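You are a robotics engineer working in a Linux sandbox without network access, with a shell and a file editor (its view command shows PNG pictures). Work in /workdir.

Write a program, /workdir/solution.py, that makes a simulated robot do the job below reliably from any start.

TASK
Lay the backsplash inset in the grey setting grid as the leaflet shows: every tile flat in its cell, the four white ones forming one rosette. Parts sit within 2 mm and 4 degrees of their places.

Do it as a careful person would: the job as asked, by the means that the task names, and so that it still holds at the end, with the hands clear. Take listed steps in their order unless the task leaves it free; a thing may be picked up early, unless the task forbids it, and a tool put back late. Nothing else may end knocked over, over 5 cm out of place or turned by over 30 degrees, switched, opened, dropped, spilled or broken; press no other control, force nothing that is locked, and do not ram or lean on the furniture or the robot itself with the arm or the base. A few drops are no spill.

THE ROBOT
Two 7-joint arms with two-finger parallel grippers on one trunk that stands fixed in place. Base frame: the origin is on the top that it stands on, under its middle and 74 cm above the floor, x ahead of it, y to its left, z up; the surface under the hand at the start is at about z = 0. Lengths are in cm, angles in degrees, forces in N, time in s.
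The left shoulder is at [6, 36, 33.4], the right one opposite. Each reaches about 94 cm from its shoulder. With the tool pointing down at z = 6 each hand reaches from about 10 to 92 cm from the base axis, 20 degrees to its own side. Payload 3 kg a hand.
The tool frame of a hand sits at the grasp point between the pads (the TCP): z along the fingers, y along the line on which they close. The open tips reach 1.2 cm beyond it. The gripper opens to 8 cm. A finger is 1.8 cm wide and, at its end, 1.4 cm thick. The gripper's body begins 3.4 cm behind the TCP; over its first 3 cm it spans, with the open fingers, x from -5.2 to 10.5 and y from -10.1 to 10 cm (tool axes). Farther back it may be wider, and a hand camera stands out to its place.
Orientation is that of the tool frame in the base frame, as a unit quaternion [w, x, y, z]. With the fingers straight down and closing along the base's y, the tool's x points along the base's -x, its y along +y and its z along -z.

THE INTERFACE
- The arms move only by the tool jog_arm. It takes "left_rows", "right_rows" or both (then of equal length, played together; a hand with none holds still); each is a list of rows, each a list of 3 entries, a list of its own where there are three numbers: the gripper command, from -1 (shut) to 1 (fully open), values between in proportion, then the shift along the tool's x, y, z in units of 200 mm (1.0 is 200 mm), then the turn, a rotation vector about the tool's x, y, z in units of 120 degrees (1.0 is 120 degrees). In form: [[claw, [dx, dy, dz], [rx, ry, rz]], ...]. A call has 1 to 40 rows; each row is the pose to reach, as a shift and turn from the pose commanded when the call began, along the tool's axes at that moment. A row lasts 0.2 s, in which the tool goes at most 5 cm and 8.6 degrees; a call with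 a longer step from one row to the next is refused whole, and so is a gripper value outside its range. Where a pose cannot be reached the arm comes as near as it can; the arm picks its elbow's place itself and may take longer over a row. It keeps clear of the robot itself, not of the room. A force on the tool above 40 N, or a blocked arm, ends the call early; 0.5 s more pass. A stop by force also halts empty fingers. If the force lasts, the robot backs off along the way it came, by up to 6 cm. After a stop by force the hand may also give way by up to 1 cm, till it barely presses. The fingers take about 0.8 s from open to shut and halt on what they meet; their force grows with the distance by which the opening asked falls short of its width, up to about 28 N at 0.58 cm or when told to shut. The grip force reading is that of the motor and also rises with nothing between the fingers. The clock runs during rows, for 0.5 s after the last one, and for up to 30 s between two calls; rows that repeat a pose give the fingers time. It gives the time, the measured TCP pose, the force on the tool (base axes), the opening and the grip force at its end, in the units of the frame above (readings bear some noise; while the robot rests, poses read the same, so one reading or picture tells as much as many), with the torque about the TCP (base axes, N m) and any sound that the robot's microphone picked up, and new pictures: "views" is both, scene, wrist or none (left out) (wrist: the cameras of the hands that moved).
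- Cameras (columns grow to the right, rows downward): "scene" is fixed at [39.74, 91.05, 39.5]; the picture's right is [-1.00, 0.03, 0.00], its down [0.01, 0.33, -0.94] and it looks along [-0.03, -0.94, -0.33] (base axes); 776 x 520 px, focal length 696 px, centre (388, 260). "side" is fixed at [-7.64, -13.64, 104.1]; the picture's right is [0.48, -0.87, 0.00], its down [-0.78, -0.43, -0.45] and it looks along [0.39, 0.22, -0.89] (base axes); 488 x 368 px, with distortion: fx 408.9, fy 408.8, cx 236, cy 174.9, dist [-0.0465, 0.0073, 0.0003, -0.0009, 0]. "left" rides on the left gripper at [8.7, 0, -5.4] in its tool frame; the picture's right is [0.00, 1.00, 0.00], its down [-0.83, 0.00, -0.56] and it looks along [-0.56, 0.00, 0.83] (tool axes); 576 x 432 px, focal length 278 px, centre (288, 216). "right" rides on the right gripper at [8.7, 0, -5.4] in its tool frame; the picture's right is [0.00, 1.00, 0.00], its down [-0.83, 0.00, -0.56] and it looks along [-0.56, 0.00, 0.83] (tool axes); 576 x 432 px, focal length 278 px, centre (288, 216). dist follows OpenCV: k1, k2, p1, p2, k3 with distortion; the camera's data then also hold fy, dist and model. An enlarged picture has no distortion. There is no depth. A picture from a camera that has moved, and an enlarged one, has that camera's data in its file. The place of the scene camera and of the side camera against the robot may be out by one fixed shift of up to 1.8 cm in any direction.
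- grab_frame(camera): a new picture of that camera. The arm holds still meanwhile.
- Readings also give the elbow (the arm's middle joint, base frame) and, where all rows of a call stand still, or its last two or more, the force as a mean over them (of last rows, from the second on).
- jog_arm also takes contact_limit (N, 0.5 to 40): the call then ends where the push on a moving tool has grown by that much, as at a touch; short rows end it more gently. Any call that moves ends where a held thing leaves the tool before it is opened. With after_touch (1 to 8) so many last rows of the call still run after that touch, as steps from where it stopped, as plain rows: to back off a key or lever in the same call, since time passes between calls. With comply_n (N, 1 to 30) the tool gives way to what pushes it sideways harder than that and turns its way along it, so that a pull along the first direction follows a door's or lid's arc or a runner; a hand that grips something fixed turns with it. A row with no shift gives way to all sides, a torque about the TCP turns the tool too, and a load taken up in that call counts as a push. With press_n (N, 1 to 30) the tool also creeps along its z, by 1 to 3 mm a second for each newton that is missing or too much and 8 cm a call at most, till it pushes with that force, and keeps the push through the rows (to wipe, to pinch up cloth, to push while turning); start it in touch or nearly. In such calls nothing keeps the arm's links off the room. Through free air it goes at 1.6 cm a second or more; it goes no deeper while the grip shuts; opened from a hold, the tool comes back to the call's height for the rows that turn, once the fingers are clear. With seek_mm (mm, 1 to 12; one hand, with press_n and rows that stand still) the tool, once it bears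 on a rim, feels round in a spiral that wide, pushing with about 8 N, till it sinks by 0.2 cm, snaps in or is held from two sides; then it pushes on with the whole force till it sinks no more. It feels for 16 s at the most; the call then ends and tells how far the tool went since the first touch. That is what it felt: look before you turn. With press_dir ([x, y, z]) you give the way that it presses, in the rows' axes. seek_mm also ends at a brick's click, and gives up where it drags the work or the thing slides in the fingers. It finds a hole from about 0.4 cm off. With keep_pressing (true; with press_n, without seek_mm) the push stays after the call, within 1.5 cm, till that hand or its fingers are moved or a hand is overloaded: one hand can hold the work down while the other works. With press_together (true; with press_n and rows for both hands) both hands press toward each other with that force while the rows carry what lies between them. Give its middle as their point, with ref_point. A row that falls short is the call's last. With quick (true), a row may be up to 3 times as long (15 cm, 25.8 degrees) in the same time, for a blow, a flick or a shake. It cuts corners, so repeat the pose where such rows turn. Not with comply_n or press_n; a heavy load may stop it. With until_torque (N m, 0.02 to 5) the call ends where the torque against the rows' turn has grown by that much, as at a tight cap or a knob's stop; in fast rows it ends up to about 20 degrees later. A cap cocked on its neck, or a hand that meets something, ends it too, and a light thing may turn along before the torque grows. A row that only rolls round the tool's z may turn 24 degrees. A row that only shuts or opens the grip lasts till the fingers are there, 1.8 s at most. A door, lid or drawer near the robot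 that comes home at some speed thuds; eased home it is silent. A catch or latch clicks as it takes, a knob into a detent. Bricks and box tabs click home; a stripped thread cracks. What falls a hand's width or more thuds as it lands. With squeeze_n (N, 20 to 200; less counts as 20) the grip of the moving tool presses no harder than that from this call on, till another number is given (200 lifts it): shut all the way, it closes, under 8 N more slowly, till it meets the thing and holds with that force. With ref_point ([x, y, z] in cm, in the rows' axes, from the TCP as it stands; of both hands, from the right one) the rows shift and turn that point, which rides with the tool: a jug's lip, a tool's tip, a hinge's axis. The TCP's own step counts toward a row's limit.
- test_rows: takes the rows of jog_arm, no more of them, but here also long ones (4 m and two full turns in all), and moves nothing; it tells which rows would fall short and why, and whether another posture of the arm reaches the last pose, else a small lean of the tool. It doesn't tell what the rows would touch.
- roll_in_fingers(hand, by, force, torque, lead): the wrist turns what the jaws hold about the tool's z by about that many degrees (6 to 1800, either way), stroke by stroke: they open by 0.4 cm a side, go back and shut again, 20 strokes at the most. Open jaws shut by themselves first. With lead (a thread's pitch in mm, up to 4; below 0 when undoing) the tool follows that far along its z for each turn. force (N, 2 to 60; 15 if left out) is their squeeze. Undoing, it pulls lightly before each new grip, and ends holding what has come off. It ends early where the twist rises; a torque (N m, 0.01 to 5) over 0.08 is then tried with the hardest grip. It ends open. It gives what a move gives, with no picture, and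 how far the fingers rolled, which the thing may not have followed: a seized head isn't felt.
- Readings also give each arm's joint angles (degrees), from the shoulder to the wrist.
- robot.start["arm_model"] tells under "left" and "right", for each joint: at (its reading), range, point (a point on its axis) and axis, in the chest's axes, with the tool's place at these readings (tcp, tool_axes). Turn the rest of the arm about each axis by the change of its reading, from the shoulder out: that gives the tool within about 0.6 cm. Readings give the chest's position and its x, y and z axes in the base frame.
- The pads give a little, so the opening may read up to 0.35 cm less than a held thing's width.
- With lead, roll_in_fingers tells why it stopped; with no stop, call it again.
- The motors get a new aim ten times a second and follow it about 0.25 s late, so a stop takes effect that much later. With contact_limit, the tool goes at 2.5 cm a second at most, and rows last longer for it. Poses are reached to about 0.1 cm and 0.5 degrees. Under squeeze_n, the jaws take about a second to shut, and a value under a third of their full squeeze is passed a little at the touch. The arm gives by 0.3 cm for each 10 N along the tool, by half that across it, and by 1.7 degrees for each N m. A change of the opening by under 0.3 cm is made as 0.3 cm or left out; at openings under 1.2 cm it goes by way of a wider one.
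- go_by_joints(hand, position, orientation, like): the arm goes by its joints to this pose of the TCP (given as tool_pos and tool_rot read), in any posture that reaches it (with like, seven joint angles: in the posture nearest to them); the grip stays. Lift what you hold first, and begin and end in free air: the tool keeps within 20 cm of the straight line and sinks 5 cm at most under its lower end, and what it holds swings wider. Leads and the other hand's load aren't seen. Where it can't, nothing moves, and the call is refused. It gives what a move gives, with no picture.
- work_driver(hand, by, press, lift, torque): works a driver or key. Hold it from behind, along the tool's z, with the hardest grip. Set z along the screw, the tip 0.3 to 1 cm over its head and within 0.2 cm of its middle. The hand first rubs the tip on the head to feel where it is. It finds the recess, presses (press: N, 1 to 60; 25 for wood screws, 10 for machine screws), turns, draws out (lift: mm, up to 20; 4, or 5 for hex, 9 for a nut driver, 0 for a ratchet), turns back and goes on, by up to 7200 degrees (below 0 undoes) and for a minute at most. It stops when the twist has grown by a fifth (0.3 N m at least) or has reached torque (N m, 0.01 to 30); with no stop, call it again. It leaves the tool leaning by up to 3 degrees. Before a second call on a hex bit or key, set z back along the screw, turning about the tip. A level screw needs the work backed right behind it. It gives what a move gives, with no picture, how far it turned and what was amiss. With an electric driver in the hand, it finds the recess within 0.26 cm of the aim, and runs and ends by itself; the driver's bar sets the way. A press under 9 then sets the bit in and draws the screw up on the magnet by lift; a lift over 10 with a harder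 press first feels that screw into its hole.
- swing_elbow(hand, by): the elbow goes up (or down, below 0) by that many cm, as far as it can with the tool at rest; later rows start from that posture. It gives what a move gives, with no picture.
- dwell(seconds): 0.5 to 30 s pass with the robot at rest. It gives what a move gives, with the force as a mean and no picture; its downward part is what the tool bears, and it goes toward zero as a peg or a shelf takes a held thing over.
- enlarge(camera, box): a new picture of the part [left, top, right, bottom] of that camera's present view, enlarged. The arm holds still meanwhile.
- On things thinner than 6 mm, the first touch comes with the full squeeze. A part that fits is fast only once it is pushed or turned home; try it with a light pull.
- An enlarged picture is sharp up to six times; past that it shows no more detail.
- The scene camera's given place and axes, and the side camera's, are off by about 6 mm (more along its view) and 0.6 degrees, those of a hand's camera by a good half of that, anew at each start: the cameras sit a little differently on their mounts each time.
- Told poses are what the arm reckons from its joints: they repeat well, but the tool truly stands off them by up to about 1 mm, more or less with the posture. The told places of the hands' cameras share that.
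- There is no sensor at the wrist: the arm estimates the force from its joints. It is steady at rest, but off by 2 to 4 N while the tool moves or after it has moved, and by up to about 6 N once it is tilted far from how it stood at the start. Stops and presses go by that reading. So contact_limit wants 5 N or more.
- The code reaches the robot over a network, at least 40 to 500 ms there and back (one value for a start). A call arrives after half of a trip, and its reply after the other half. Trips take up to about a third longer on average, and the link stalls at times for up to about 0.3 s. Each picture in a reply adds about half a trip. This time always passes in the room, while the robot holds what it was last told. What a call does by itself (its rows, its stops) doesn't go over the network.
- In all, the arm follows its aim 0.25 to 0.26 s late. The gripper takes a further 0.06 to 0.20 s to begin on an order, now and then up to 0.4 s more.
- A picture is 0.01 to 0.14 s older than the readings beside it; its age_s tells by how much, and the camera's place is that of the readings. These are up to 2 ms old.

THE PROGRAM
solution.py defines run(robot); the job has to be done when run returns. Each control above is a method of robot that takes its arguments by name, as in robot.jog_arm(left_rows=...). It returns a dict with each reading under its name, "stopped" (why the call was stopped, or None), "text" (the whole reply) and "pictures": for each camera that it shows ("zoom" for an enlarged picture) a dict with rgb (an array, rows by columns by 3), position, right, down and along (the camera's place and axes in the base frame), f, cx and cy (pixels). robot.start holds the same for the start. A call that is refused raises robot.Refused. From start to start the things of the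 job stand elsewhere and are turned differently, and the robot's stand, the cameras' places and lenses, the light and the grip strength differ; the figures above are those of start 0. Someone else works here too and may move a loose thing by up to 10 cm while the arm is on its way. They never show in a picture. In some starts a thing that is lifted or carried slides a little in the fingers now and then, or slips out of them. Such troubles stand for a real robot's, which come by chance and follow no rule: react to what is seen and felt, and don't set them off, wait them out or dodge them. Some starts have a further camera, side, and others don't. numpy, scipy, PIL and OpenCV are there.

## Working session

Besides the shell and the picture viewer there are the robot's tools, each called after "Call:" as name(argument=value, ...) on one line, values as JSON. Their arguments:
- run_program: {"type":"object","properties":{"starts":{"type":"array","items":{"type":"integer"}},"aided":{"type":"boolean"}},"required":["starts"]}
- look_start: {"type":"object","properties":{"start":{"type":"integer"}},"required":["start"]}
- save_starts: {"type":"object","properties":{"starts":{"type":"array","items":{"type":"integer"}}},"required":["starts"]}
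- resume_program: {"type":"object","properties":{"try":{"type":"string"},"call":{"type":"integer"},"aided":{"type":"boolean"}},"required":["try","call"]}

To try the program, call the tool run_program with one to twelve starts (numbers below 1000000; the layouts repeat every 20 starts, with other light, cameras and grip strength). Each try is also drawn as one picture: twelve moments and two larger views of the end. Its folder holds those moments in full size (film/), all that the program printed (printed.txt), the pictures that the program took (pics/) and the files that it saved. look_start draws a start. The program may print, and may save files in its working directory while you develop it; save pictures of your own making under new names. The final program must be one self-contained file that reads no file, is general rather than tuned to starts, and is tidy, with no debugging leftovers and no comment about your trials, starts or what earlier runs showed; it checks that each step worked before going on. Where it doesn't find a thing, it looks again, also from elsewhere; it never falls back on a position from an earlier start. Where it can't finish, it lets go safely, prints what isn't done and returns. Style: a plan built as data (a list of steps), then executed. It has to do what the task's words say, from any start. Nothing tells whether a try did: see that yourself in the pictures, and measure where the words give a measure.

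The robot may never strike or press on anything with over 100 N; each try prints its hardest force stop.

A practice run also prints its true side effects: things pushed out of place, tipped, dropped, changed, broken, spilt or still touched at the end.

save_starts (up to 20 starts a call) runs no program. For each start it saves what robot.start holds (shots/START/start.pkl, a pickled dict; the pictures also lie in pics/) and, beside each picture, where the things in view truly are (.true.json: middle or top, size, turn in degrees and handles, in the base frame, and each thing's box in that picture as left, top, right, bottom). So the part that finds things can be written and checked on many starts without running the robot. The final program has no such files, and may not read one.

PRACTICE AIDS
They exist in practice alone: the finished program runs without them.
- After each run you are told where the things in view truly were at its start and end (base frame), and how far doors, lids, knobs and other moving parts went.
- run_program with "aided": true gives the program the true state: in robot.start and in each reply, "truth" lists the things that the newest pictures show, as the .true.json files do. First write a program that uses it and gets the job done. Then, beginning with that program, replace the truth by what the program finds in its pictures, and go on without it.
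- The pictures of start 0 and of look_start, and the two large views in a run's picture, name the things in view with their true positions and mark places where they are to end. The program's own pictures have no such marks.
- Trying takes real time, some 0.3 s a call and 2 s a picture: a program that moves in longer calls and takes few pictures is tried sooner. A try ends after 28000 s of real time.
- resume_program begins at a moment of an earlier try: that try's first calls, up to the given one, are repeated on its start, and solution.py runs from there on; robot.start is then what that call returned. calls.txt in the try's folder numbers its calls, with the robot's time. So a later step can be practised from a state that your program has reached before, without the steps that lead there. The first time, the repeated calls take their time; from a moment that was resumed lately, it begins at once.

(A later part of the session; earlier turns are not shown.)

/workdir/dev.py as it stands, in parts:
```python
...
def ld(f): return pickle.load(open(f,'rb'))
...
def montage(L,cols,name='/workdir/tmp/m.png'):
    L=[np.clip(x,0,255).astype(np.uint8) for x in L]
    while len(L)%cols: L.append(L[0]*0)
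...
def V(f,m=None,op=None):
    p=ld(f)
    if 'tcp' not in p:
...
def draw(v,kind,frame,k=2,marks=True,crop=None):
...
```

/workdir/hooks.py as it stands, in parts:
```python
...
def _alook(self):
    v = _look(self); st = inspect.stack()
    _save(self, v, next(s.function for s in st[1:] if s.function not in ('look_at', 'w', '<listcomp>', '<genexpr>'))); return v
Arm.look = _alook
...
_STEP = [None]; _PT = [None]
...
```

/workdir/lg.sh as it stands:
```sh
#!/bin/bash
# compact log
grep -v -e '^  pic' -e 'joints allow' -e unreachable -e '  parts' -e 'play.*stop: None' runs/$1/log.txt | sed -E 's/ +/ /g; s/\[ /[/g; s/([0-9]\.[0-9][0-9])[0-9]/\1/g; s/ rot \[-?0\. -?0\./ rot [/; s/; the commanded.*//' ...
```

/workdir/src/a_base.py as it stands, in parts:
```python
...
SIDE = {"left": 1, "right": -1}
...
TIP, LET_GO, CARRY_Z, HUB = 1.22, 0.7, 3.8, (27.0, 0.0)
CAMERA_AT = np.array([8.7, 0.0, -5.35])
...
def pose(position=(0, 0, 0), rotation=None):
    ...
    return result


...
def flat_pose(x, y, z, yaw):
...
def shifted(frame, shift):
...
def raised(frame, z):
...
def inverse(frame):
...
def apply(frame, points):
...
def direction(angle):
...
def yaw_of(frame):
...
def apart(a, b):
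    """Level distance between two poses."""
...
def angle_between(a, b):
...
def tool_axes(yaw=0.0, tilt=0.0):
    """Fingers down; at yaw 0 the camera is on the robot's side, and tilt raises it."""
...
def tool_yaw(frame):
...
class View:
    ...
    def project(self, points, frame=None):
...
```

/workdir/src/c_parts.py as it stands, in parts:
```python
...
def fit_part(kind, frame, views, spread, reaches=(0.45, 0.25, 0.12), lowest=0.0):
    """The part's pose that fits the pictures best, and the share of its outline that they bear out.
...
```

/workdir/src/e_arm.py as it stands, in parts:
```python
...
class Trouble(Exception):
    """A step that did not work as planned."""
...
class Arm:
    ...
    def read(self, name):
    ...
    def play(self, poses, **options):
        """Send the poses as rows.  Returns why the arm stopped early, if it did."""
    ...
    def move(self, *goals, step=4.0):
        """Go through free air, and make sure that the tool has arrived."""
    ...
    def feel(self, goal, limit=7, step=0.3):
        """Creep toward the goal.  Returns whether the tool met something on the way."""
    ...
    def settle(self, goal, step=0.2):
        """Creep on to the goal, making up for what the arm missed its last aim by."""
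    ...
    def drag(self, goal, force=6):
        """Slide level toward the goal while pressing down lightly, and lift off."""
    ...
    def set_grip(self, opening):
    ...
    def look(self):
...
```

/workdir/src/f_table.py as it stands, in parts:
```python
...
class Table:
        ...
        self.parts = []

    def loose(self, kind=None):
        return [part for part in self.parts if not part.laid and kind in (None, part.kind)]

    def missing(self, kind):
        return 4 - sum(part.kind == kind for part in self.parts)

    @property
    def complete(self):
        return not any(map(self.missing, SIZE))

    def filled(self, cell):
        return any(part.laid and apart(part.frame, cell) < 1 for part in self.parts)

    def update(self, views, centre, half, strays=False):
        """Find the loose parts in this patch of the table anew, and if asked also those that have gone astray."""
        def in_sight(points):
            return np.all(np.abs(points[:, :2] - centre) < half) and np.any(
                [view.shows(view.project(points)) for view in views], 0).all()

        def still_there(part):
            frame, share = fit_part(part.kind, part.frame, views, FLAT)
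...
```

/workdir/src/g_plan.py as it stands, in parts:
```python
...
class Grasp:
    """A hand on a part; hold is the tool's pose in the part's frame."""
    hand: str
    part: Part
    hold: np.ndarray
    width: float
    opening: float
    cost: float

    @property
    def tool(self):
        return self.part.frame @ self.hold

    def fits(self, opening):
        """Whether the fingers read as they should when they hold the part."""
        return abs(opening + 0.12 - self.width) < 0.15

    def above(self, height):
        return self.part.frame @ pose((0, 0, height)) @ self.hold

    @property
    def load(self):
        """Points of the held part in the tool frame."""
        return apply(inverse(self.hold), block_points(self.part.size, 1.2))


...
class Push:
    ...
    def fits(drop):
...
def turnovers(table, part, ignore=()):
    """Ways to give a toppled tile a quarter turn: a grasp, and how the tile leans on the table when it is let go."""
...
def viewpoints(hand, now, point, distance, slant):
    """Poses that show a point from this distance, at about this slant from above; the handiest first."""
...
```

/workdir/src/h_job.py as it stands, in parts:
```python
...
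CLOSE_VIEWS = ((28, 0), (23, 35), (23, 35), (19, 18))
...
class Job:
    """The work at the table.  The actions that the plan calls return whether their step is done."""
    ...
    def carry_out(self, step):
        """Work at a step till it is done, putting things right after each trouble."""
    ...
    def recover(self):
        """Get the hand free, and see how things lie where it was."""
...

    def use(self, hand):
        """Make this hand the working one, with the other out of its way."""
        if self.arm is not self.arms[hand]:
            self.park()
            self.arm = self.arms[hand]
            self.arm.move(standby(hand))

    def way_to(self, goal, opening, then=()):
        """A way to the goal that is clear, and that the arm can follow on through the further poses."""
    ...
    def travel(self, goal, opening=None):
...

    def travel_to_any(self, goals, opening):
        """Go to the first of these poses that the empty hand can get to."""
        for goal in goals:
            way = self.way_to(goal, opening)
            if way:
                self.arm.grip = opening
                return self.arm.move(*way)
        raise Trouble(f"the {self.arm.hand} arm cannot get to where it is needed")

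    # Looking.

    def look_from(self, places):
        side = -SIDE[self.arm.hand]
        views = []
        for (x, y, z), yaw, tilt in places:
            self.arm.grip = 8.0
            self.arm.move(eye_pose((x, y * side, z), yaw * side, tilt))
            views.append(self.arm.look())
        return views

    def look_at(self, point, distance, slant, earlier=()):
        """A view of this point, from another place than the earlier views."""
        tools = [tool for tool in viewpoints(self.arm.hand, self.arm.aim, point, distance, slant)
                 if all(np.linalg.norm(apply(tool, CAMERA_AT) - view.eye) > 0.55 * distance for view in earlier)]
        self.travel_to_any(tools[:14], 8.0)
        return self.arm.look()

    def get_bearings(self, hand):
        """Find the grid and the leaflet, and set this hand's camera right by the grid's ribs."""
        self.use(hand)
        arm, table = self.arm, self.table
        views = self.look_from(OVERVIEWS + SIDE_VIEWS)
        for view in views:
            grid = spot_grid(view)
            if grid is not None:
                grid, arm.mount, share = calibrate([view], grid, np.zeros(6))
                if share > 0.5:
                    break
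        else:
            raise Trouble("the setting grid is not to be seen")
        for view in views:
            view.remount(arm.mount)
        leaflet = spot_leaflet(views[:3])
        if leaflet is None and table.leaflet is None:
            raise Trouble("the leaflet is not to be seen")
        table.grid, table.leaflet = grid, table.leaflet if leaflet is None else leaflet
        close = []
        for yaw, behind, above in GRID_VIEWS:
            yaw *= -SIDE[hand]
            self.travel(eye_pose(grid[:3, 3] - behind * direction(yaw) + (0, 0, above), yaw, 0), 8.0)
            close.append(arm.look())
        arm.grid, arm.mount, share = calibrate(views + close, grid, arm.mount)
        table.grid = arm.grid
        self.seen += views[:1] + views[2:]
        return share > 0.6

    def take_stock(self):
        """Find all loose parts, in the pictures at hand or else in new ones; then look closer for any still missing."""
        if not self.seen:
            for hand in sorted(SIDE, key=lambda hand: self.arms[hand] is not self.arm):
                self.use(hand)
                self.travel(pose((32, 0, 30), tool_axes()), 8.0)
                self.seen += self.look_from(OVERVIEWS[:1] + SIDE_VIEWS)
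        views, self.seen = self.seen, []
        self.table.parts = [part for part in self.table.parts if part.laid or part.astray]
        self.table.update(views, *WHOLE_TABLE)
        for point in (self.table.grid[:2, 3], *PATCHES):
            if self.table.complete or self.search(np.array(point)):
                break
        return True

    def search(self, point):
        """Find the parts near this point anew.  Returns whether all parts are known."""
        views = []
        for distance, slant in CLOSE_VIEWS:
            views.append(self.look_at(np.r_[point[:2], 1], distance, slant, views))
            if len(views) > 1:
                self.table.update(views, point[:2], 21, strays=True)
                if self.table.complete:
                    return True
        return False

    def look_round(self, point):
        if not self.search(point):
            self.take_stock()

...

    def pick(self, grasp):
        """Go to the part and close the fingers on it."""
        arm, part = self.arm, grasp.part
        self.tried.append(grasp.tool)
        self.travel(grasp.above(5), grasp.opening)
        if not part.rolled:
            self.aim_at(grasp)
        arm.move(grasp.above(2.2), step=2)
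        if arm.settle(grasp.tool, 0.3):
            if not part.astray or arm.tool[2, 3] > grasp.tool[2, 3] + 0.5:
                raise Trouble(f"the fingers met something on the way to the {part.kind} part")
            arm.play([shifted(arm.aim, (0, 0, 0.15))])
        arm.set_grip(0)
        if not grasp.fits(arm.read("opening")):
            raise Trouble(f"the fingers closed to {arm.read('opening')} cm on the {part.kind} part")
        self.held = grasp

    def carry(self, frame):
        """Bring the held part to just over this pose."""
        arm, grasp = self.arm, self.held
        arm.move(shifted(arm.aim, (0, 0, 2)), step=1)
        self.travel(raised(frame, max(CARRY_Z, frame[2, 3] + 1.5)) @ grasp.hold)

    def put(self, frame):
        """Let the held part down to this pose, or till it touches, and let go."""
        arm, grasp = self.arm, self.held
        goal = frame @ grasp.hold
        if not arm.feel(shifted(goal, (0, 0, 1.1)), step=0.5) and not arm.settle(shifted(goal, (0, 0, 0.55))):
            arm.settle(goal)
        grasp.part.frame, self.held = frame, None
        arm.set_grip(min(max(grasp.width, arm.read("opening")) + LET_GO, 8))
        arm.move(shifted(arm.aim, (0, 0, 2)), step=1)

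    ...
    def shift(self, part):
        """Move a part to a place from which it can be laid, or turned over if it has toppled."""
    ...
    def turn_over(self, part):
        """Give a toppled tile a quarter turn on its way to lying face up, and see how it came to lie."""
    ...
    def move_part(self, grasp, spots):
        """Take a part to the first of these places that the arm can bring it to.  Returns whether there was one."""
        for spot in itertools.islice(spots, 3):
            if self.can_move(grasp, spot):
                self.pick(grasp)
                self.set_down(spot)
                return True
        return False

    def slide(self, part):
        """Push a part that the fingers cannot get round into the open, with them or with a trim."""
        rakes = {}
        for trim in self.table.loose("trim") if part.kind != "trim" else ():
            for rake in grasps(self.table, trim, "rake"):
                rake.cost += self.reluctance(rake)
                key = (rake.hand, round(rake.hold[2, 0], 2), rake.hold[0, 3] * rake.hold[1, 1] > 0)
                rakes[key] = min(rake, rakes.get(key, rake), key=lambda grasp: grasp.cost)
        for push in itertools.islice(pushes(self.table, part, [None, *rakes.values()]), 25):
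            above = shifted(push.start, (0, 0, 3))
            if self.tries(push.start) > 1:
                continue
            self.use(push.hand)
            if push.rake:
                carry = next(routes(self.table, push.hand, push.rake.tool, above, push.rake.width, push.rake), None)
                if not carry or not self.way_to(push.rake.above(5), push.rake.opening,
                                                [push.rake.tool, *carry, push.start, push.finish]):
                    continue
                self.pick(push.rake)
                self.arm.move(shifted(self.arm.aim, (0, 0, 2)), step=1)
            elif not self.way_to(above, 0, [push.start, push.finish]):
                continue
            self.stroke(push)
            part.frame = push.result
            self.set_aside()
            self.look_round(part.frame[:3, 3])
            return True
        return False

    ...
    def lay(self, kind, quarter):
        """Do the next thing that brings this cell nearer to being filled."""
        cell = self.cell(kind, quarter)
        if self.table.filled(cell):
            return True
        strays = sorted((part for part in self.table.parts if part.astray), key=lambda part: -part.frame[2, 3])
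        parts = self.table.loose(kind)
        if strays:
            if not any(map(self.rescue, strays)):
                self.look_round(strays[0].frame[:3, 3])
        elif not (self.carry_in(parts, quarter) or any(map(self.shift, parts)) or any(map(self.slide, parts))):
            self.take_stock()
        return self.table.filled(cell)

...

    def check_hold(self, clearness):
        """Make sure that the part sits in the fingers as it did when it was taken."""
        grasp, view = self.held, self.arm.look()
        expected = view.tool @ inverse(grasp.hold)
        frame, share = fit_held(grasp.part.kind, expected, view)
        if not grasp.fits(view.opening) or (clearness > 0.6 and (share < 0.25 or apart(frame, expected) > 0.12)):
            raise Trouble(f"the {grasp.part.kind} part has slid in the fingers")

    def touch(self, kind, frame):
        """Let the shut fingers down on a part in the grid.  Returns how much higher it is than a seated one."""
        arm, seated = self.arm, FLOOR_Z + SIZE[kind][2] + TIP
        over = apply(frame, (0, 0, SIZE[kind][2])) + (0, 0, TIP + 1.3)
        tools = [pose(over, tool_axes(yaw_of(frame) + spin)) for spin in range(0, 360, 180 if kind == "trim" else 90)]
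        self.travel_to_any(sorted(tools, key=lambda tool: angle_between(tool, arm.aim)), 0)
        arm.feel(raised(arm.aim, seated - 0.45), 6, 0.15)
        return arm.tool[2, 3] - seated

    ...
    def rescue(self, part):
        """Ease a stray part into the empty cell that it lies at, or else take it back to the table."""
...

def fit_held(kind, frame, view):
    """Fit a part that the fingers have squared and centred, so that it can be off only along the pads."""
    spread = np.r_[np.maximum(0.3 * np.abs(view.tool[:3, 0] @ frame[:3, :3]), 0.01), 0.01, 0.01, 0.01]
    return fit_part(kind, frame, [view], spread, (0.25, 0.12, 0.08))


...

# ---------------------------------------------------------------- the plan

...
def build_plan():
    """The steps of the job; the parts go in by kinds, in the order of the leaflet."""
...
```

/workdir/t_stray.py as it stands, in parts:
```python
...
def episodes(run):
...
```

```bash
cd /workdir && ./lg.sh 020_start2 135 | grep -v -e 'TROUBLE in \(lay\|shift\|rescue\|look_round\)' -e recover -e look_round -e 's lay ' -e 'fit measure' -e ' touch ' -e 'play t.*feel' | awk '/DROPPED/{n++} n>=2 && n<=6' | head -90; grep -c unreachable runs/020_start?/log.txt; grep rise runs/020_start?/log.txt | awk '{printf "%s ", $NF}'
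```

```text
 DROPPED at [25.01 17.27 5.50]
195s search [26.24 15.3 6.99]
 astray [] missing {}
202s pick right rosette [35.46 30.62 -0.00] yaw 83 hold [0. 0. 1.72] tilt 0 w 4.8 op 6.1
 fit pick rosette at [35.44 30.59 -0.00] d [0.01 0.03 0. ] rot [ -0.03] share 1.00
 play t=223.3 travel goal [31.57 6.34 5.51] at [33.73 19.52 5.53] F [1.9, 2.5, -0.2] op 0.0 q [35, 41, 29, 109, -32, 38, 39] stop: stop
226s search [33.73 19.52 5.53]
 astray [('red', [18.1, 34.3, 2.3], 74, 1)] missing {}
234s rescue red [18.11 34.27 2.32]
234s shift red [18.11 34.27 2.32]
234s search [18.11 34.27 2.32]
 TROUBLE in search: the right arm cannot get to where it is needed
 astray [('red', [18.1, 34.3, 2.3], 74, 1)] missing {}
246s search [29.78 17.29 14.53]
 astray [] missing {}
252s pick right rosette [15.86 10.55 -0. ] yaw 153 hold [0. 0. 1.72] tilt 0 w 4.8 op 6.1
 fit pick rosette at [15.87 10.57 0. ] d [-0.01 -0. 0.00] rot [ -0.19] share 0.97
 fit check_hold rosette at [31.62 6.35 3.78] d [-0.00 0.00 -0.00] rot [ -0.] share 0.95
278s put [31.59 6.34 1.57 ] yaw 90.0 tilt 0.0
 rise -0.03
291s pick right rosette [24.48 18.49 0.00] yaw 81 hold [0. 0. 1.72] tilt 0 w 4.8 op 6.1
 fit pick rosette at [24.47 18.52 0.00] d [0.00 -0.02 0. ] rot [ -0.06] share 1.00
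 DROPPED at [25.46 16.00 5.54]
310s search [27.49 11.08 7. ]
 astray [('ros', [25.1, 17.6, 0.6], 172, 14)] missing {}
318s rescue rosette [25.06 17.65 0.63]
318s shift rosette [25.06 17.65 0.63]
318s pick right rosette [25.06 17.65 0.63] yaw 82 hold [0. 0. 1.62] tilt 0 w 4.8 op 6.1
 fit pick rosette at [25.07 17.64 0.63] d [-0.01 -0.00 0.00] rot [ 0.14] share 1.00
336s put [25. 21. 0.1] yaw 180.0 tilt 0.0
344s pick right rosette [25. 21. 0.] yaw 90 hold [0. 0. 1.72] tilt 0 w 4.8 op 6.1
 fit pick rosette at [25.13 21.05 0.00] d [-0.13 -0.05 0.00] rot [ -0.43] share 0.97
 fit check_hold rosette at [31.60 1.26 3.81] d [-0. -0.00 -0.00] rot [ 0.] share 0.96
358s put [31.59 1.19 1.57 ] yaw 180.0 tilt 0.0
 rise -0.01
371s pick right rosette [34.25 22.78 -0.00] yaw -35 hold [0. 0. 1.72] tilt 0 w 4.8 op 6.1
 fit pick rosette at [34.27 22.81 -0.00] d [0.00 -0.04 -0. ] rot [ 0.47] share 1.00
 DROPPED at [35.50 11.98 5.55]
392s search [35.77 9.32 7.01]
 astray [('ros', [35.4, 12.7, 1.9], -153, 1)] missing {}
400s rescue rosette [35.39 12.65 1.94]
400s shift rosette [35.39 12.65 1.94]
400s pick right rosette [35.39 12.65 1.94] yaw 117 hold [0. 0. 1.62] tilt 0 w 4.8 op 6.1
 fit pick rosette at [35.38 12.68 1.94] d [-0.00 -0.02 -0. ] rot [ -0.27] share 0.93
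420s put [31. 21. 0.1] yaw -135.0 tilt 0.0
427s pick right rosette [31. 21. 0.] yaw 45 hold [0. 0. 1.72] tilt 0 w 4.8 op 6.1
 fit pick rosette at [31.03 20.95 0. ] d [0.00 0.05 0. ] rot [ 0.10] share 1.00
 fit check_hold rosette at [36.71 1.23 3.80] d [-0.00 -0.00 -0.00] rot [ -0.] share 0.97
444s put [36.74 1.19 2.11] yaw -90.0 tilt 0.0
 rise -0.03
457s pick right blue [33.6 -18.90 -0. ] yaw 100 hold [0. 0. 1.72] tilt 0 w 4.8 op 6.1
 fit pick blue at [33.6 -18.96 -0.00] d [-0.01 -0.05 -0.00] rot [ 0.07] share 0.61
 DROPPED at [38.10 -6.15 5.55]
477s search [39.39 -2.37 7.04]
 astray [('blu', [37.3, -9.6, 0.5], 55, 10)] missing {}
485s rescue blue [37.34 -9.59 0.49]
485s shift blue [37.34 -9.59 0.49]
485s search [37.34 -9.59 0.49]
 astray [('blu', [37.4, -9.5, 1.0], 56, 16)] missing {}
494s rescue blue [37.42 -9.53 0.97]
494s shift blue [37.42 -9.53 0.97]
494s pick right blue [37.42 -9.53 0.97] yaw 146 hold [-0. -1.07 1.66] tilt 18 w 4.8 op 6.1
 fit pick blue at [37.35 -9.44 0.96] d [0.03 0.10 -0. ] rot [ 0.29] share 0.67
 play t=507.2 carry goal [37.83 -10.38 4.68] at [37.79 -10.29 4.24] F [0.2, -1.1, -3.0] op 1.64 q [-11, 25, 41, 157, 3, -4, -124] stop:
510s search [37.79 -10.29 4.24]
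 astray [('blu', [38.0, -8.9, 1.2], 58, 18)] missing {}
518s rescue blue [38.02 -8.86 1.16]
518s shift blue [38.02 -8.86 1.16]
518s pick right blue [38.02 -8.86 1.16] yaw 148 hold [0. 0. 1.62] tilt 0 w 4.8 op 6.1
 fit pick blue at [38.08 -8.84 1.18] d [0.05 -0.04 0. ] rot [ 1.68] share 0.56
534s put [35. -18. 0.1] yaw 45.0 tilt 0.0
 play t=539.2 settle goal [35.06 -18.02 1.7 ] at [35.03 -18.01 2.13] F [1.5, 1.3, 0.0] op 4.71 q [-79, -32, 130, 154, 82, 24, -161] sto
542s pick right blue [35. -18. 0.] yaw 135 hold [0. 0. 1.72] tilt 0 w 4.8 op 6.1
 fit pick blue at [34.96 -17.96 -0. ] d [-0.00 0.05 -0. ] rot [ 0.56] share 1.00
 fit check_hold blue at [40.59 1.17 3.67] d [0. -0.01 -0. ] rot [ 0.] share 0.95
557s put [40.69 1.19 1.57 ] yaw 90.0 tilt 0.0
 rise 0.01
583s pick left blue [32.14 -32.88 -0.00] yaw -118 hold [0. 0. 1.72] tilt 0 w 4.8 op 6.1
 fit pick blue at [32.07 -32.89 -0.00] d [0.05 0.03 -0.00] rot [ -0.04] share 1.00
 DROPPED at [35.17 -4.11 5.48]
605s search [35.75 1.62 6.94]
 astray [('blu', [35.4, -3.0, 2.0], 174, 0)] missing {}
613s rescue blue [35.36 -2.99 2.02 ]
613s shift blue [35.36 -2.99 2.02 ]
613s pick left blue [35.36 -2.99 2.02 ] yaw -96 hold [0. 0. 1.62] tilt 0 w 4.8 op 6.1
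 fit pick blue at [35.31 -2.96 2.02 ] d [0.05 -0.02 -0.00] rot [ 0.29] share 0.89
629s put [25. -12. 0.1] yaw 135.0 tilt 0.0
636s pick left blue [25. -12. 0.] yaw -135 hold [0. 0. 1.72] tilt 0 w 4.8 op 6.1
 fit pick blue at [25.00 -11.93 -0. ] d [0.03 -0.05 -0. ] rot [ -0.00] share 1.00
 fit check_hold blue at [36.71 10.58 3.82 ] d [-0. -0.25 -0.00] rot [ -0.] share 0.57
runs/020_start0/log.txt:3
runs/020_start2/log.txt:15
-0.02 -0.04 -0.02 -0.02 0.00 0.03 0.00 -0.02 -0.03 -0.01 -0.03 0.01 0.46 -0.02 -0.02 
```

```bash
cd /workdir && grep -h unreachable runs/020_start?/log.txt | cut -c1-420 | head -5; grep -h "play t" runs/020_start2/log.txt | grep -o "q \[.*\]" | awk 'NR%8==0' | cut -c1-60
```

```text
  unreachable left [([41.0, 1.0, 5.0], -90, 41), ([24.0, -24.0, 7.0], 6, 54), ([24.0, -24.0, 7.0], 6, 54), ([24.0, -24.0, 2.0], 6, 55), ([24.0, -24.0, 6.0], 6, 54), ([37.0, 10.0, 6.0], -5, 32), ([37.0, 10.0, 3.0], -5, 33)] 25 left hand would fall short: row 10 (row 10: the arm would meet the other arm; short by 1.1 cm and 3.0 degrees; another posture of the arm reaches the last pose)
  unreachable left [([41.0, 1.0, 5.0], -90, 41), ([27.0, 0.0, 5.0], -75, 34), ([24.0, -24.0, 7.0], 6, 54), ([24.0, -24.0, 7.0], 6, 54), ([24.0, -24.0, 2.0], 6, 55), ([24.0, -24.0, 6.0], 6, 54), ([37.0, 10.0, 6.0], -5, 32), ([37.0, 10.0, 3.0], -5, 33)] 29 left hand would fall short: row 14 (row 14: the arm would meet the other arm; short by 0.9 cm and 3.0 degrees; another posture of the arm reaches the last pose)
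  unreachable left [([41.0, 1.0, 5.0], -90, 41), ([27.0, 0.0, 5.0], -8, 34), ([24.0, -24.0, 7.0], 6, 54), ([24.0, -24.0, 7.0], 6, 54), ([24.0, -24.0, 2.0], 6, 55), ([24.0, -24.0, 6.0], 6, 54), ([37.0, 10.0, 6.0], -5, 32), ([37.0, 10.0, 3.0], -5, 33)] 32 left hand would fall short: row 17 (row 17: the arm would meet the other arm; short by 1.0 cm and 0.0 degrees; another posture of the arm reaches the last pose)
  unreachable left [([28.0, 6.0, 5.0], -81, 29), ([15.0, -20.0, 7.0], -18, 48), ([15.0, -20.0, 7.0], -18, 48), ([15.0, -20.0, 2.0], -18, 49), ([15.0, -20.0, 6.0], -18, 48), ([32.0, -3.0, 6.0], -78, 38), ([32.0, -3.0, 4.0], -78, 39)] 21 left hand would fall short: row 9, 10 (row 9: the arm would meet the other arm; short by 0.5 cm and 1.0 degrees; another posture of the arm reaches the last pose)
  unreachable left [([28.0, 6.0, 5.0], -81, 29), ([27.0, 0.0, 5.0], -75, 34), ([15.0, -20.0, 7.0], -18, 48), ([15.0, -20.0, 7.0], -18, 48), ([15.0, -20.0, 2.0], -18, 49), ([15.0, -20.0, 6.0], -18, 48), ([32.0, -3.0, 6.0], -78, 38), ([32.0, -3.0, 4.0], -78, 39)] 21 left hand would fall short: row 9, 10 (row 9: the arm would meet the other arm; short by 0.5 cm and 1.0 degrees; another posture of the arm reaches the las
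q [14, 36, 36, 128, -44, 30, -6]
q [38, 27, 18, 136, -23, 20, 76]
q [39, 46, 32, 111, -42, 35, 9]
q [31, 50, 36, 106, -46, 40, -40]
q [-8, 28, 38, 156, 3, -7, -126]
q [-81, -40, 134, 130, 55, 33, -171]
q [11, 50, 52, 126, -68, 41, -22]
q [10, 23, 40, 158, -76, 16, 32]
q [30, 47, 47, 122, -60, 38, -16]
q [-84, -29, 143, 141, 50, 20, -15]
q [30, 21, 18, 147, -25, 14, -38]
```

```bash
cd /workdir && grep -n -B4 -A12 "slid" runs/020_start2/log.txt | cut -c1-200 | head -24; cat > t_v.py <<'E'
from dev import *
fs=sorted(glob.glob('runs/020_start2/v*.pkl'))
i=[k for k,f in enumerate(fs) if 'check_hold' in f and abs(ld(f)['t']-650)<12][0]
L=[]
for f in fs[i-1:i+1]:
    p=ld(f); v=V(f); kind,hold,_=ld(fs[i])['held']; e=v.tool@inverse(hold)
    print(f,p['opening'],e[:3,3],[t for t in p['truth'] if np.linalg.norm(np.array(t['centre'])-e[:3,3])<1.5])
    L.append(draw(v,kind,e,3,False,280))
    for sp in ((0.01,0.3,0.3,5,0.01,0.01),):
        fr,s=fit_part(kind,e,[v],sp,(0.45,0.25,0.12,0.08)); d=inverse(e)@fr; print(d[:3,3],Rotation.from_matrix(d[:3,:3]).as_rotvec(degrees=True),s)
montage(L,2)
E
python3 t_v.py
```

```text
318-  pic 73 carry_in
319-  fit measure_hold blue at [ 25.036 -11.922   0.001] d [ 0.    -0.03   0.001] rot [ 0. -0.  0.] share 1.00
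320-  pic 74 check_hold
321-  fit check_hold blue at [36.717 10.589  3.82 ] d [-0.    -0.252 -0.001] rot [-0.  0. -0.] share 0.57
322:  TROUBLE in lay: the blue part has slid in the fingers
323-652s recover
324-653s set_aside
325-  play t=654.8 carry goal [36.721 10.343  7.499] at [36.69 10.39  7.5 ] F [-0.4, -0.2, -2.0] op 3.35 q [-31, 24, 60, 151, -54, 26, -11] stop: stopped in row 2 (left hand): the held thing left the 
326-  TROUBLE in set_aside: the left arm stopped: stopped in row 2 (left hand): the held thing left the tool; the commanded pose is now the measured one
327-  TROUBLE in recover: the left arm stopped: stopped in row 2 (left hand): the held thing left the tool; the commanded pose is now the measured one
328-655s recover
329-657s look_round [36.69 10.39  7.5 ]
330-657s search [36.69 10.39  7.5 ]
331-  pic 75 search
332-  pic 76 search
333-  parts [('blu', [14.5, -20.1, 0.0]), ('yel', [20.2, -31.7, -0.0]), ('tri', [54.7, 27.3, -0.0]), ('tri', [44.6, -19.0, -0.0]), ('tri', [40.4, -20.2, -0.0]), ('red', [23.7, 32.4, -0.0]), ('red', [2
334-  astray [('blu', [36.9, 10.9, 2.2], 0, 1)] missing {}
runs/020_start2/v073_carry_in.pkl 4.71 [ 25.036 -11.922   0.001] []
[ 0.    -0.007  0.016] [ 0.631  0.    -0.   ] 1.0
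runs/020_start2/v074_check_hold.pkl 4.71 [36.717 10.337  3.821] []
[ 0.    -0.095 -0.184] [-1.377  0.    -0.   ] 0.9523809523809523
```

View /workdir/tmp/m.png

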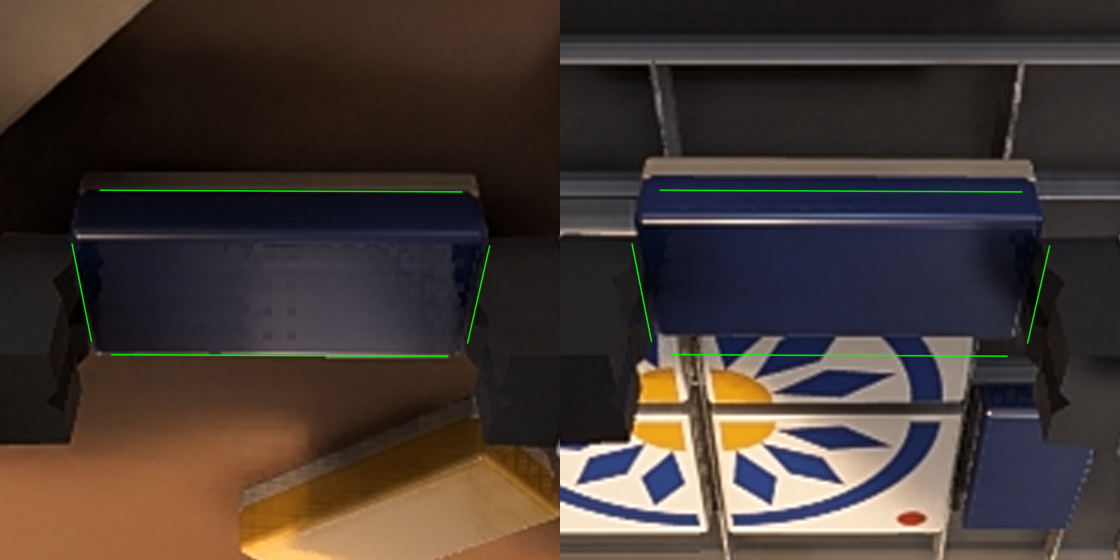

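```bash
cd /workdir && python3 - <<'E'
def sub(f,a,b,n=1):
    s=open(f).read(); assert a in s,(f,a); open(f,'w').write(s.replace(a,b,n))
h='src/h_job.py'
s=open(h).read()
a,b=s.index('    def travel_to_any('),s.index('    # Looking.')
s=s[:a]+'''    def travel_to_any(self, goals, opening):
        """Go to the first of these poses that the empty hand can get to.  Returns whether there was one."""
        for goal in goals:
            way = self.way_to(goal, opening)
            if way:
                self.arm.grip = opening
                self.arm.move(*way)
                return True
        return False

'''+s[b:]
a,b=s.index('    def look_at('),s.index('    def get_bearings(')
s=s[:a]+'''    def close_views(self, point):
        """More and more views of a point from different sides, with the other hand if this one gets too few."""
        views = []
        for hand in self.hands():
            self.use(hand)
            for distance, slant in CLOSE_VIEWS:
                tools = [tool for tool in viewpoints(hand, self.arm.aim, np.r_[point[:2], 1], distance, slant)
                         if all(np.linalg.norm(apply(tool, CAMERA_AT) - view.eye) > 0.55 * distance for view in views)]
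                if self.travel_to_any(tools[:14], 8.0):
                    views.append(self.arm.look())
                    if len(views) > 1:
                        yield views
            if len(views) > 2:
                return

'''+s[b:]
a,b=s.index('    def search('),s.index('    def look_round(')
s=s[:a]+'''    def search(self, point):
        """Find the parts near this point anew.  Returns whether all parts are known."""
        for views in self.close_views(point):
            self.table.update(views, point[:2], 21, strays=True)
            if self.table.complete and (len(views) > 2 or not self.table.strays):
                break
        return self.table.complete

'''+s[b:]
s=s.replace("for hand in sorted(SIDE, key=lambda hand: self.arms[hand] is not self.arm):","for hand in self.hands():")
s=s.replace('''    def use(self, hand):''','''    def hands(self):
        """Both hands, the working one first."""
        return sorted(SIDE, key=lambda hand: self.arms[hand] is not self.arm)

    def use(self, hand):''')
s=s.replace('''        strays = sorted((part for part in self.table.parts if part.astray), key=lambda part: -part.frame[2, 3])
        parts = self.table.loose(kind)
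''','''        strays, parts = self.table.strays, self.table.loose(kind)
''')
a,b=s.index('        arm.move(grasp.above(2.2), step=2)'),s.index('    def put(')
s=s[:a]+'''        arm.move(grasp.above(2.2), step=2)
        if part.frame[2, 3] > 0.3:
            if arm.settle(grasp.above(-0.25), 0.3):
                arm.play([shifted(arm.aim, (0, 0, 0.15))])
            grasp.hold = inverse(part.frame) @ arm.aim
        elif arm.settle(grasp.tool, 0.3):
            raise Trouble(f"the fingers met something on the way to the {part.kind} part")
        arm.set_grip(0)
        if not grasp.fits(arm.read("opening")):
            raise Trouble(f"the fingers closed to {arm.read('opening')} cm on the {part.kind} part")
        self.held = grasp
        if measure:
            measure_hold(grasp, arm.look())
        arm.move(shifted(arm.aim, (0, 0, 2)), step=1)

    def carry(self, frame):
        """Bring the held part to just over this pose."""
        self.travel(raised(frame, max(CARRY_Z, frame[2, 3] + 1.5)) @ self.held.hold)

'''+s[b:]
s=s.replace('''    def pick(self, grasp):
        """Go to the part and close the fingers on it."""''','''    def pick(self, grasp, measure=False):
        """Take a part and lift it.  One that does not lie on the table is taken as deep as the fingers can go."""''')
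s=s.replace('''                self.pick(push.rake)
                self.arm.move(shifted(self.arm.aim, (0, 0, 2)), step=1)
''','''                self.pick(push.rake)
''')
s=s.replace('''                self.pick(grasp)
                grasp.hold, clearness = measure_hold(grasp, self.arm.look())
                self.carry(frame)
                self.check_hold(clearness)
''','''                self.pick(grasp, measure=True)
                self.carry(frame)
                check_hold(grasp, self.arm.look())
''')
a,b=s.index('    def check_hold('),s.index('    def touch(')
s=s[:a]+s[b:]
s=s.replace('''        self.travel_to_any(sorted(tools, key=lambda tool: angle_between(tool, arm.aim)), 0)
''','''        if not self.travel_to_any(sorted(tools, key=lambda tool: angle_between(tool, arm.aim)), 0):
            raise Trouble(f"the {arm.hand} arm cannot get to the {kind} part")
''')
s=s.replace('''        views = []
        for distance, slant in CLOSE_VIEWS[:2]:
            views.append(self.look_at(self.table.grid[:3, 3], distance, slant, views))
''','''        views = next(self.close_views(self.table.grid[:3, 3]), [])
''')
a,b=s.index('def fit_held('),s.index('# ---------------------------------------------------------------- the plan')
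s=s[:a]+'''def fit_held(kind, frame, view, sunk=False):
    """Fit a part between the pads: it can be off along them, and if it has sunk also down and round their axis."""
    along, across = np.abs(view.tool[:3, :2].T @ frame[:3, :3])
    if sunk:
        return fit_part(kind, frame, [view], np.r_[0.12 * along + (0, 0, 0.3), 3 * across] + 0.01, (0.5, 0.25, 0.12, 0.08))
    return fit_part(kind, frame, [view], np.r_[0.3 * along, 0, 0, 0] + 0.01, (0.25, 0.12, 0.08))


def measure_hold(grasp, view):
    """Note how a part sits in the fingers that have just squared and centred it on the table."""
    square = view.tool @ inverse(grasp.hold)
    along = direction(tool_yaw(view.tool))
    square = flat_pose(*square[:2, 3], 0, yaw_of(square))
    square = shifted(square, along * ((grasp.part.frame - square)[:3, 3] @ along))
    frame, share = fit_held(grasp.part.kind, square, view)
    grasp.hold, grasp.seen_well = inverse(frame if share > 0.3 else square) @ view.tool, share > 0.6


def check_hold(grasp, view):
    """See whether the part has slid in the fingers since it was taken, and if so how it sits now."""
    kind, expected = grasp.part.kind, view.tool @ inverse(grasp.hold)
    if not grasp.fits(view.opening):
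        raise Trouble(f"the {kind} part has turned in the fingers")
    frame, share = fit_held(kind, expected, view)
    if grasp.seen_well and (share < 0.3 or apart(frame, expected) > 0.08):
        frame, share = fit_held(kind, expected, view, sunk=True)
        if share < 0.5:
            raise Trouble(f"the {kind} part has slid in the fingers")
        grasp.hold = inverse(frame) @ view.tool


'''+s[b:]
open(h,'w').write(s)
sub('src/g_plan.py','''    cost: float

    @property
    def tool''','''    cost: float
    seen_well: bool = False

    @property
    def tool''')
sub('src/f_table.py','''    @property
    def complete(self):''','''    @property
    def strays(self):
        """The parts that have gone astray, the uppermost first."""
        return sorted((part for part in self.parts if part.astray), key=lambda part: -part.frame[2, 3])

    @property
    def complete(self):''')
sub('hooks.py',"('look_at', 'w', '<listcomp>', '<genexpr>')","('close_views', 'w', '<listcomp>', '<genexpr>')")
E
cat > exp4.py <<'E'

def run(robot):
    job = Job(robot); T = job.table
    for step in build_plan()[:4]: job.carry_out(step)
    def truth(p):
        return [(t['name'][:3], t['centre'], t['yaw'], t['tilt']) for t in job.arm.reading.get('truth', []) if np.linalg.norm(np.array(t['centre'][:2]) - p[:2]) < 4]
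    def nearest(kind, xy): return min(T.loose(kind), key=lambda p: np.linalg.norm(p.frame[:2, 3] - xy))
    _STEP[0] = ('trim', 0)
    trim = nearest('trim', (40, -20)); job.use('left'); arm = job.arm; f = trim.frame
    side = f[:3, 1] * (1 if f[0, 1] < 0 else -1)
    for k, (top, way, dist, force) in enumerate(((1.6, 1, 2.2, 4), (1.4, -1, 2.2, 4))):
        tools = [pose(f[:3, 3] + (0, 0, top + TIP + 1.3), tool_axes(yaw_of(f) + s)) for s in (0, 180)]
        job.travel_to_any(tools, 0); arm.feel(shifted(arm.aim, (0, 0, -1.8)), 6, 0.15); print('touch', arm.tool[2, 3] - TIP)
        arm.drag(shifted(arm.aim, way * dist * side), force)
        job.search(f[:3, 3]); print('trim', f[:3, 3], '->', truth(f[:3, 3]))
        f = flat_pose(*(f[:2, 3] + way * 1.4 * side[:2]), 0, yaw_of(f)); arm = job.arm
        tt = [t for t in truth(f[:3, 3]) if t[0] == 'gre']
        if tt: f = flat_pose(*tt[0][1][:2], 0, yaw_of(f))
    for kind, xy in (('yellow', (29, -12)), ('red', (38, 30)), ('rosette', (29, 22))):
        _STEP[0] = (kind, 0)
        try:
            part = nearest(kind, xy); part.rolled = 180
            if not any(turnovers(T, part)): print('shift', job.shift(part))
            print('to edge', job.turn_over(part), truth(part.frame[:3, 3]), [(p.kind, p.frame[:3, 3], yaw_of(p.frame), p.rolled) for p in T.strays])
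            if T.strays:
                part = T.strays[0]; part.frame = part.frame @ flat_pose(0, 0, 0, 180)
                print('to face down', job.turn_over(part), truth(part.frame[:3, 3]), [(p.kind, p.frame[:3, 3], yaw_of(p.frame), p.rolled) for p in T.strays])
            for _ in range(5):
                if not T.strays: break
                part = T.strays[0]
                print('rescue', job.rescue(part), truth(part.frame[:3, 3]), [(p.kind, p.frame[:3, 3], yaw_of(p.frame), p.rolled) for p in T.strays])
        except Trouble as e:
            print('trouble', e); job.recover()
E
./build.sh hooks.py exp4.py
```

```text
1744 solution.py
```

Call:
run_program(starts=[0], aided=true)

```text
start 0: the program ran to its end; ended at 489 s after 295 calls; force stops 0; side effects: none; picture: runs/021_start0/film.png
truly, at the start (base frame, cm): rosette tile middle [13.4, 12.2, 0.5], turned 34.0 degrees; blue border tile middle [21.7, -12.2, 0.5], turned -1.0 degrees; yellow border tile middle [12.0, -11.2, 0.5], turned 27.0 degrees; red corner tile middle [17.1, 38.7, 0.5], turned -94.0 degrees; green pencil trim middle [42.8, 31.3, 0.8], turned -91.0 degrees; rosette tile middle [10.8, 23.6, 0.5], turned -86.0 degrees; blue border tile middle [24.4, -23.9, 0.5], turned -23.0 degrees; yellow border tile middle [14.8, -26.0, 0.5], turned 19.0 degrees; red corner tile middle [20.8, 23.6, 0.5], turned -77.0 degrees; green pencil trim middle [52.5, 23.7, 0.8], turned -67.0 degrees; rosette tile middle [29.6, 22.3, 0.5], turned 157.0 degrees; blue border tile middle [33.3, -18.1, 0.5], turned -1.0 degrees; yellow border tile middle [29.0, -12.0, 0.5], turned 13.0 degrees; red corner tile middle [38.4, 30.1, 0.5], turned -67.0 degrees; green pencil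 trim middle [40.8, -20.5, 0.8], turned -89.0 degrees; rosette tile middle [22.7, 30.6, 0.5], turned -106.0 degrees
truly, at the end (base frame, cm): rosette tile middle [13.4, 12.2, 0.5], turned 34.0 degrees; blue border tile middle [21.7, -12.2, 0.5], turned -1.0 degrees; yellow border tile middle [12.0, -11.2, 0.5], turned 27.0 degrees; red corner tile middle [17.1, 38.7, 0.5], turned -94.0 degrees; green pencil trim middle [42.8, 31.3, 0.8], turned -91.0 degrees; rosette tile middle [10.8, 23.6, 0.5], turned -86.0 degrees; blue border tile middle [24.4, -23.9, 0.5], turned -23.0 degrees; yellow border tile middle [14.8, -26.0, 0.5], turned 19.0 degrees; red corner tile middle [20.8, 23.6, 0.5], turned -77.0 degrees; green pencil trim middle [52.5, 23.7, 0.8], turned -67.0 degrees; rosette tile middle [29.1, 24.2, 2.4], turned 44.0 degrees; blue border tile middle [33.3, -18.1, 0.5], turned -1.0 degrees; yellow border tile middle [28.9, -12.3, 0.5], turned -180.0 degrees; red corner tile middle [37.0, 30.3, 1.2], turned -90.0 degrees; green pencil trim middle [41.1, -20.4, 0.8], turned -90.0 degrees; rosette tile middle [22.7, 30.6, 0.5], turned -106.0 degrees
touch 1.59
trim [ 40.817 -20.46    0.   ] -> [('gre', [39.0, -20.5, 0.8], -90.0, 0)]
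touch 1.61
trim [ 39.  -20.5   0. ] -> [('gre', [41.1, -20.4, 0.8], -90.0, 0)]
shift True
to edge True [('yel', [27.3, -14.9, 1.2], -90.0, 90)] [('yellow', array([ 27.291, -14.94 ,   0.   ]), np.float64(-90.00000000000001), 90)]
to face down True [] [('yellow', array([ 28.88 , -12.308,   0.   ]), np.float64(0.0), 180)]
trouble the left arm has no free way to [ 26. -15.   5.]
shift True
to edge True [('red', [37.0, 30.3, 1.2], -90.0, 90)] [('yellow', array([ 28.81, -12.24,   0.  ]), np.float64(0.0), 180), ('red', array([56.68 , 32.991,  0.   ]), np.float64(75.0), 180)]
trouble the left arm has no free way to [ 26. -15.   5.]
shift True
to edge True [('ros', [29.1, 24.2, 2.4], 44.0, 90)] [('rosette', array([45.268, 14.348,  1.95 ]), np.float64(22.5), 180), ('red', array([56.68 , 32.991,  0.   ]), np.float64(75.0), 180), ('yellow', array([ 28.89, -12.21,   0.  ]), np.float64(0.0), 180)]
trouble the fingers closed to 0.0 cm on the rosette part
```

```bash
cd /workdir && grep -B7 -m1 "no free way" runs/021_start0/log.txt | cut -c1-480; python3 t_stray.py 021_start0 | grep -v '^$' | cut -c1-200; cat > t_v.py <<'E'
from dev import *
from t_stray import episodes
E=episodes('021_start0'); L=[]
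for ep,c in ((E[3],(28.9,-12.3,0.5)),(E[5],(37,30.3,1.2)),(E[-1],(29.1,24.2,2.4))):
    for n,f in (ep+ep)[:4]:
        v=V(f); p=v.project(np.array(c)).astype(int)
        im=cv2.copyMakeBorder(v.rgb,*[200]*4,cv2.BORDER_CONSTANT); p=np.clip(p,-100,600)+200
        L.append(cv2.resize(im[p[1]-50:p[1]+50,p[0]-50:p[0]+50],(250,250),interpolation=cv2.INTER_CUBIC))
montage(L,4)
E
python3 t_v.py
```

```text
239s rescue yellow [ 28.88  -12.308   0.   ]
239s turn_over yellow [ 28.88  -12.308   0.   ]
239s pick left yellow [ 28.88  -12.308   0.   ] yaw -90 hold [-0.    -0.607  1.68 ] tilt 48 w 4.8 op 6.1
  play t=250.8 settle goal [ 28.87 -12.82   1.72] at [ 28.91 -12.89   1.68] F [1.2, 0.2, 1.0] op 6.1 q [-80, -63, 142, 84, 15, 88, -32] stop: None
  unreachable left [([29.0, -13.0, 5.0], 20, 63), ([26.0, -15.0, 6.0], 114, 44), ([26.0, -15.0, 5.0], 114, 44)] 23 left hand would fall short: row 21 (row 21: the arm would meet the robot's body; short by 0.1 cm and 5.0 degrees; another posture of the arm reaches the last pose)
  unreachable left [([29.0, -13.0, 5.0], 20, 63), ([27.0, 0.0, 5.0], 15, 50), ([26.0, -15.0, 6.0], 114, 44), ([26.0, -15.0, 5.0], 114, 44)] 27 left hand would fall short: row 25 (row 25: the arm would meet the robot's body; short by 0.3 cm and 2.0 degrees; another posture of the arm reaches the last pose)
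  unreachable left [([29.0, -13.0, 5.0], 20, 63), ([27.0, 0.0, 6.0], 105, 31), ([26.0, -15.0, 6.0], 114, 44), ([26.0, -15.0, 5.0], 114, 44)] 27 left hand would fall short: row 23 (row 23: the arm would meet the robot's body; short by 3.4 cm and 0.0 degrees; another posture of the arm reaches the last pose)
  TROUBLE in turn_over: the left arm has no free way to [ 26. -15.   5.]
021_start0 [17, 18, 19, 20, 21, 22, 23, 24, 25, 26, 27, 28, 29, 30, 31, 32, 33, 34, 35, 36, 37, 38, 39, 40, 41] 6.4s missing {} astray [('yellow', [29.0, -12.3, 0.0], 0, 180)]
   true yellow [ 29.  -12.    0.5] yaw 13.0 tilt 0 -> d [-0.003 -0.3    0.   ] yaw -13 tilt 0 laid False
   true trim [ 39.  -20.5   0.8] yaw -90.0 tilt 0 -> d [2.042 0.104 0.021] yaw 0 tilt 0 laid FalseTraceback (most recent call last):
  File "/workdir/t_v.py", line 4, in <module>
    for ep,c in ((E[3],(28.9,-12.3,0.5)),(E[5],(37,30.3,1.2)),(E[-1],(29.1,24.2,2.4))):
                  ~^^^
IndexError: list index out of range
```

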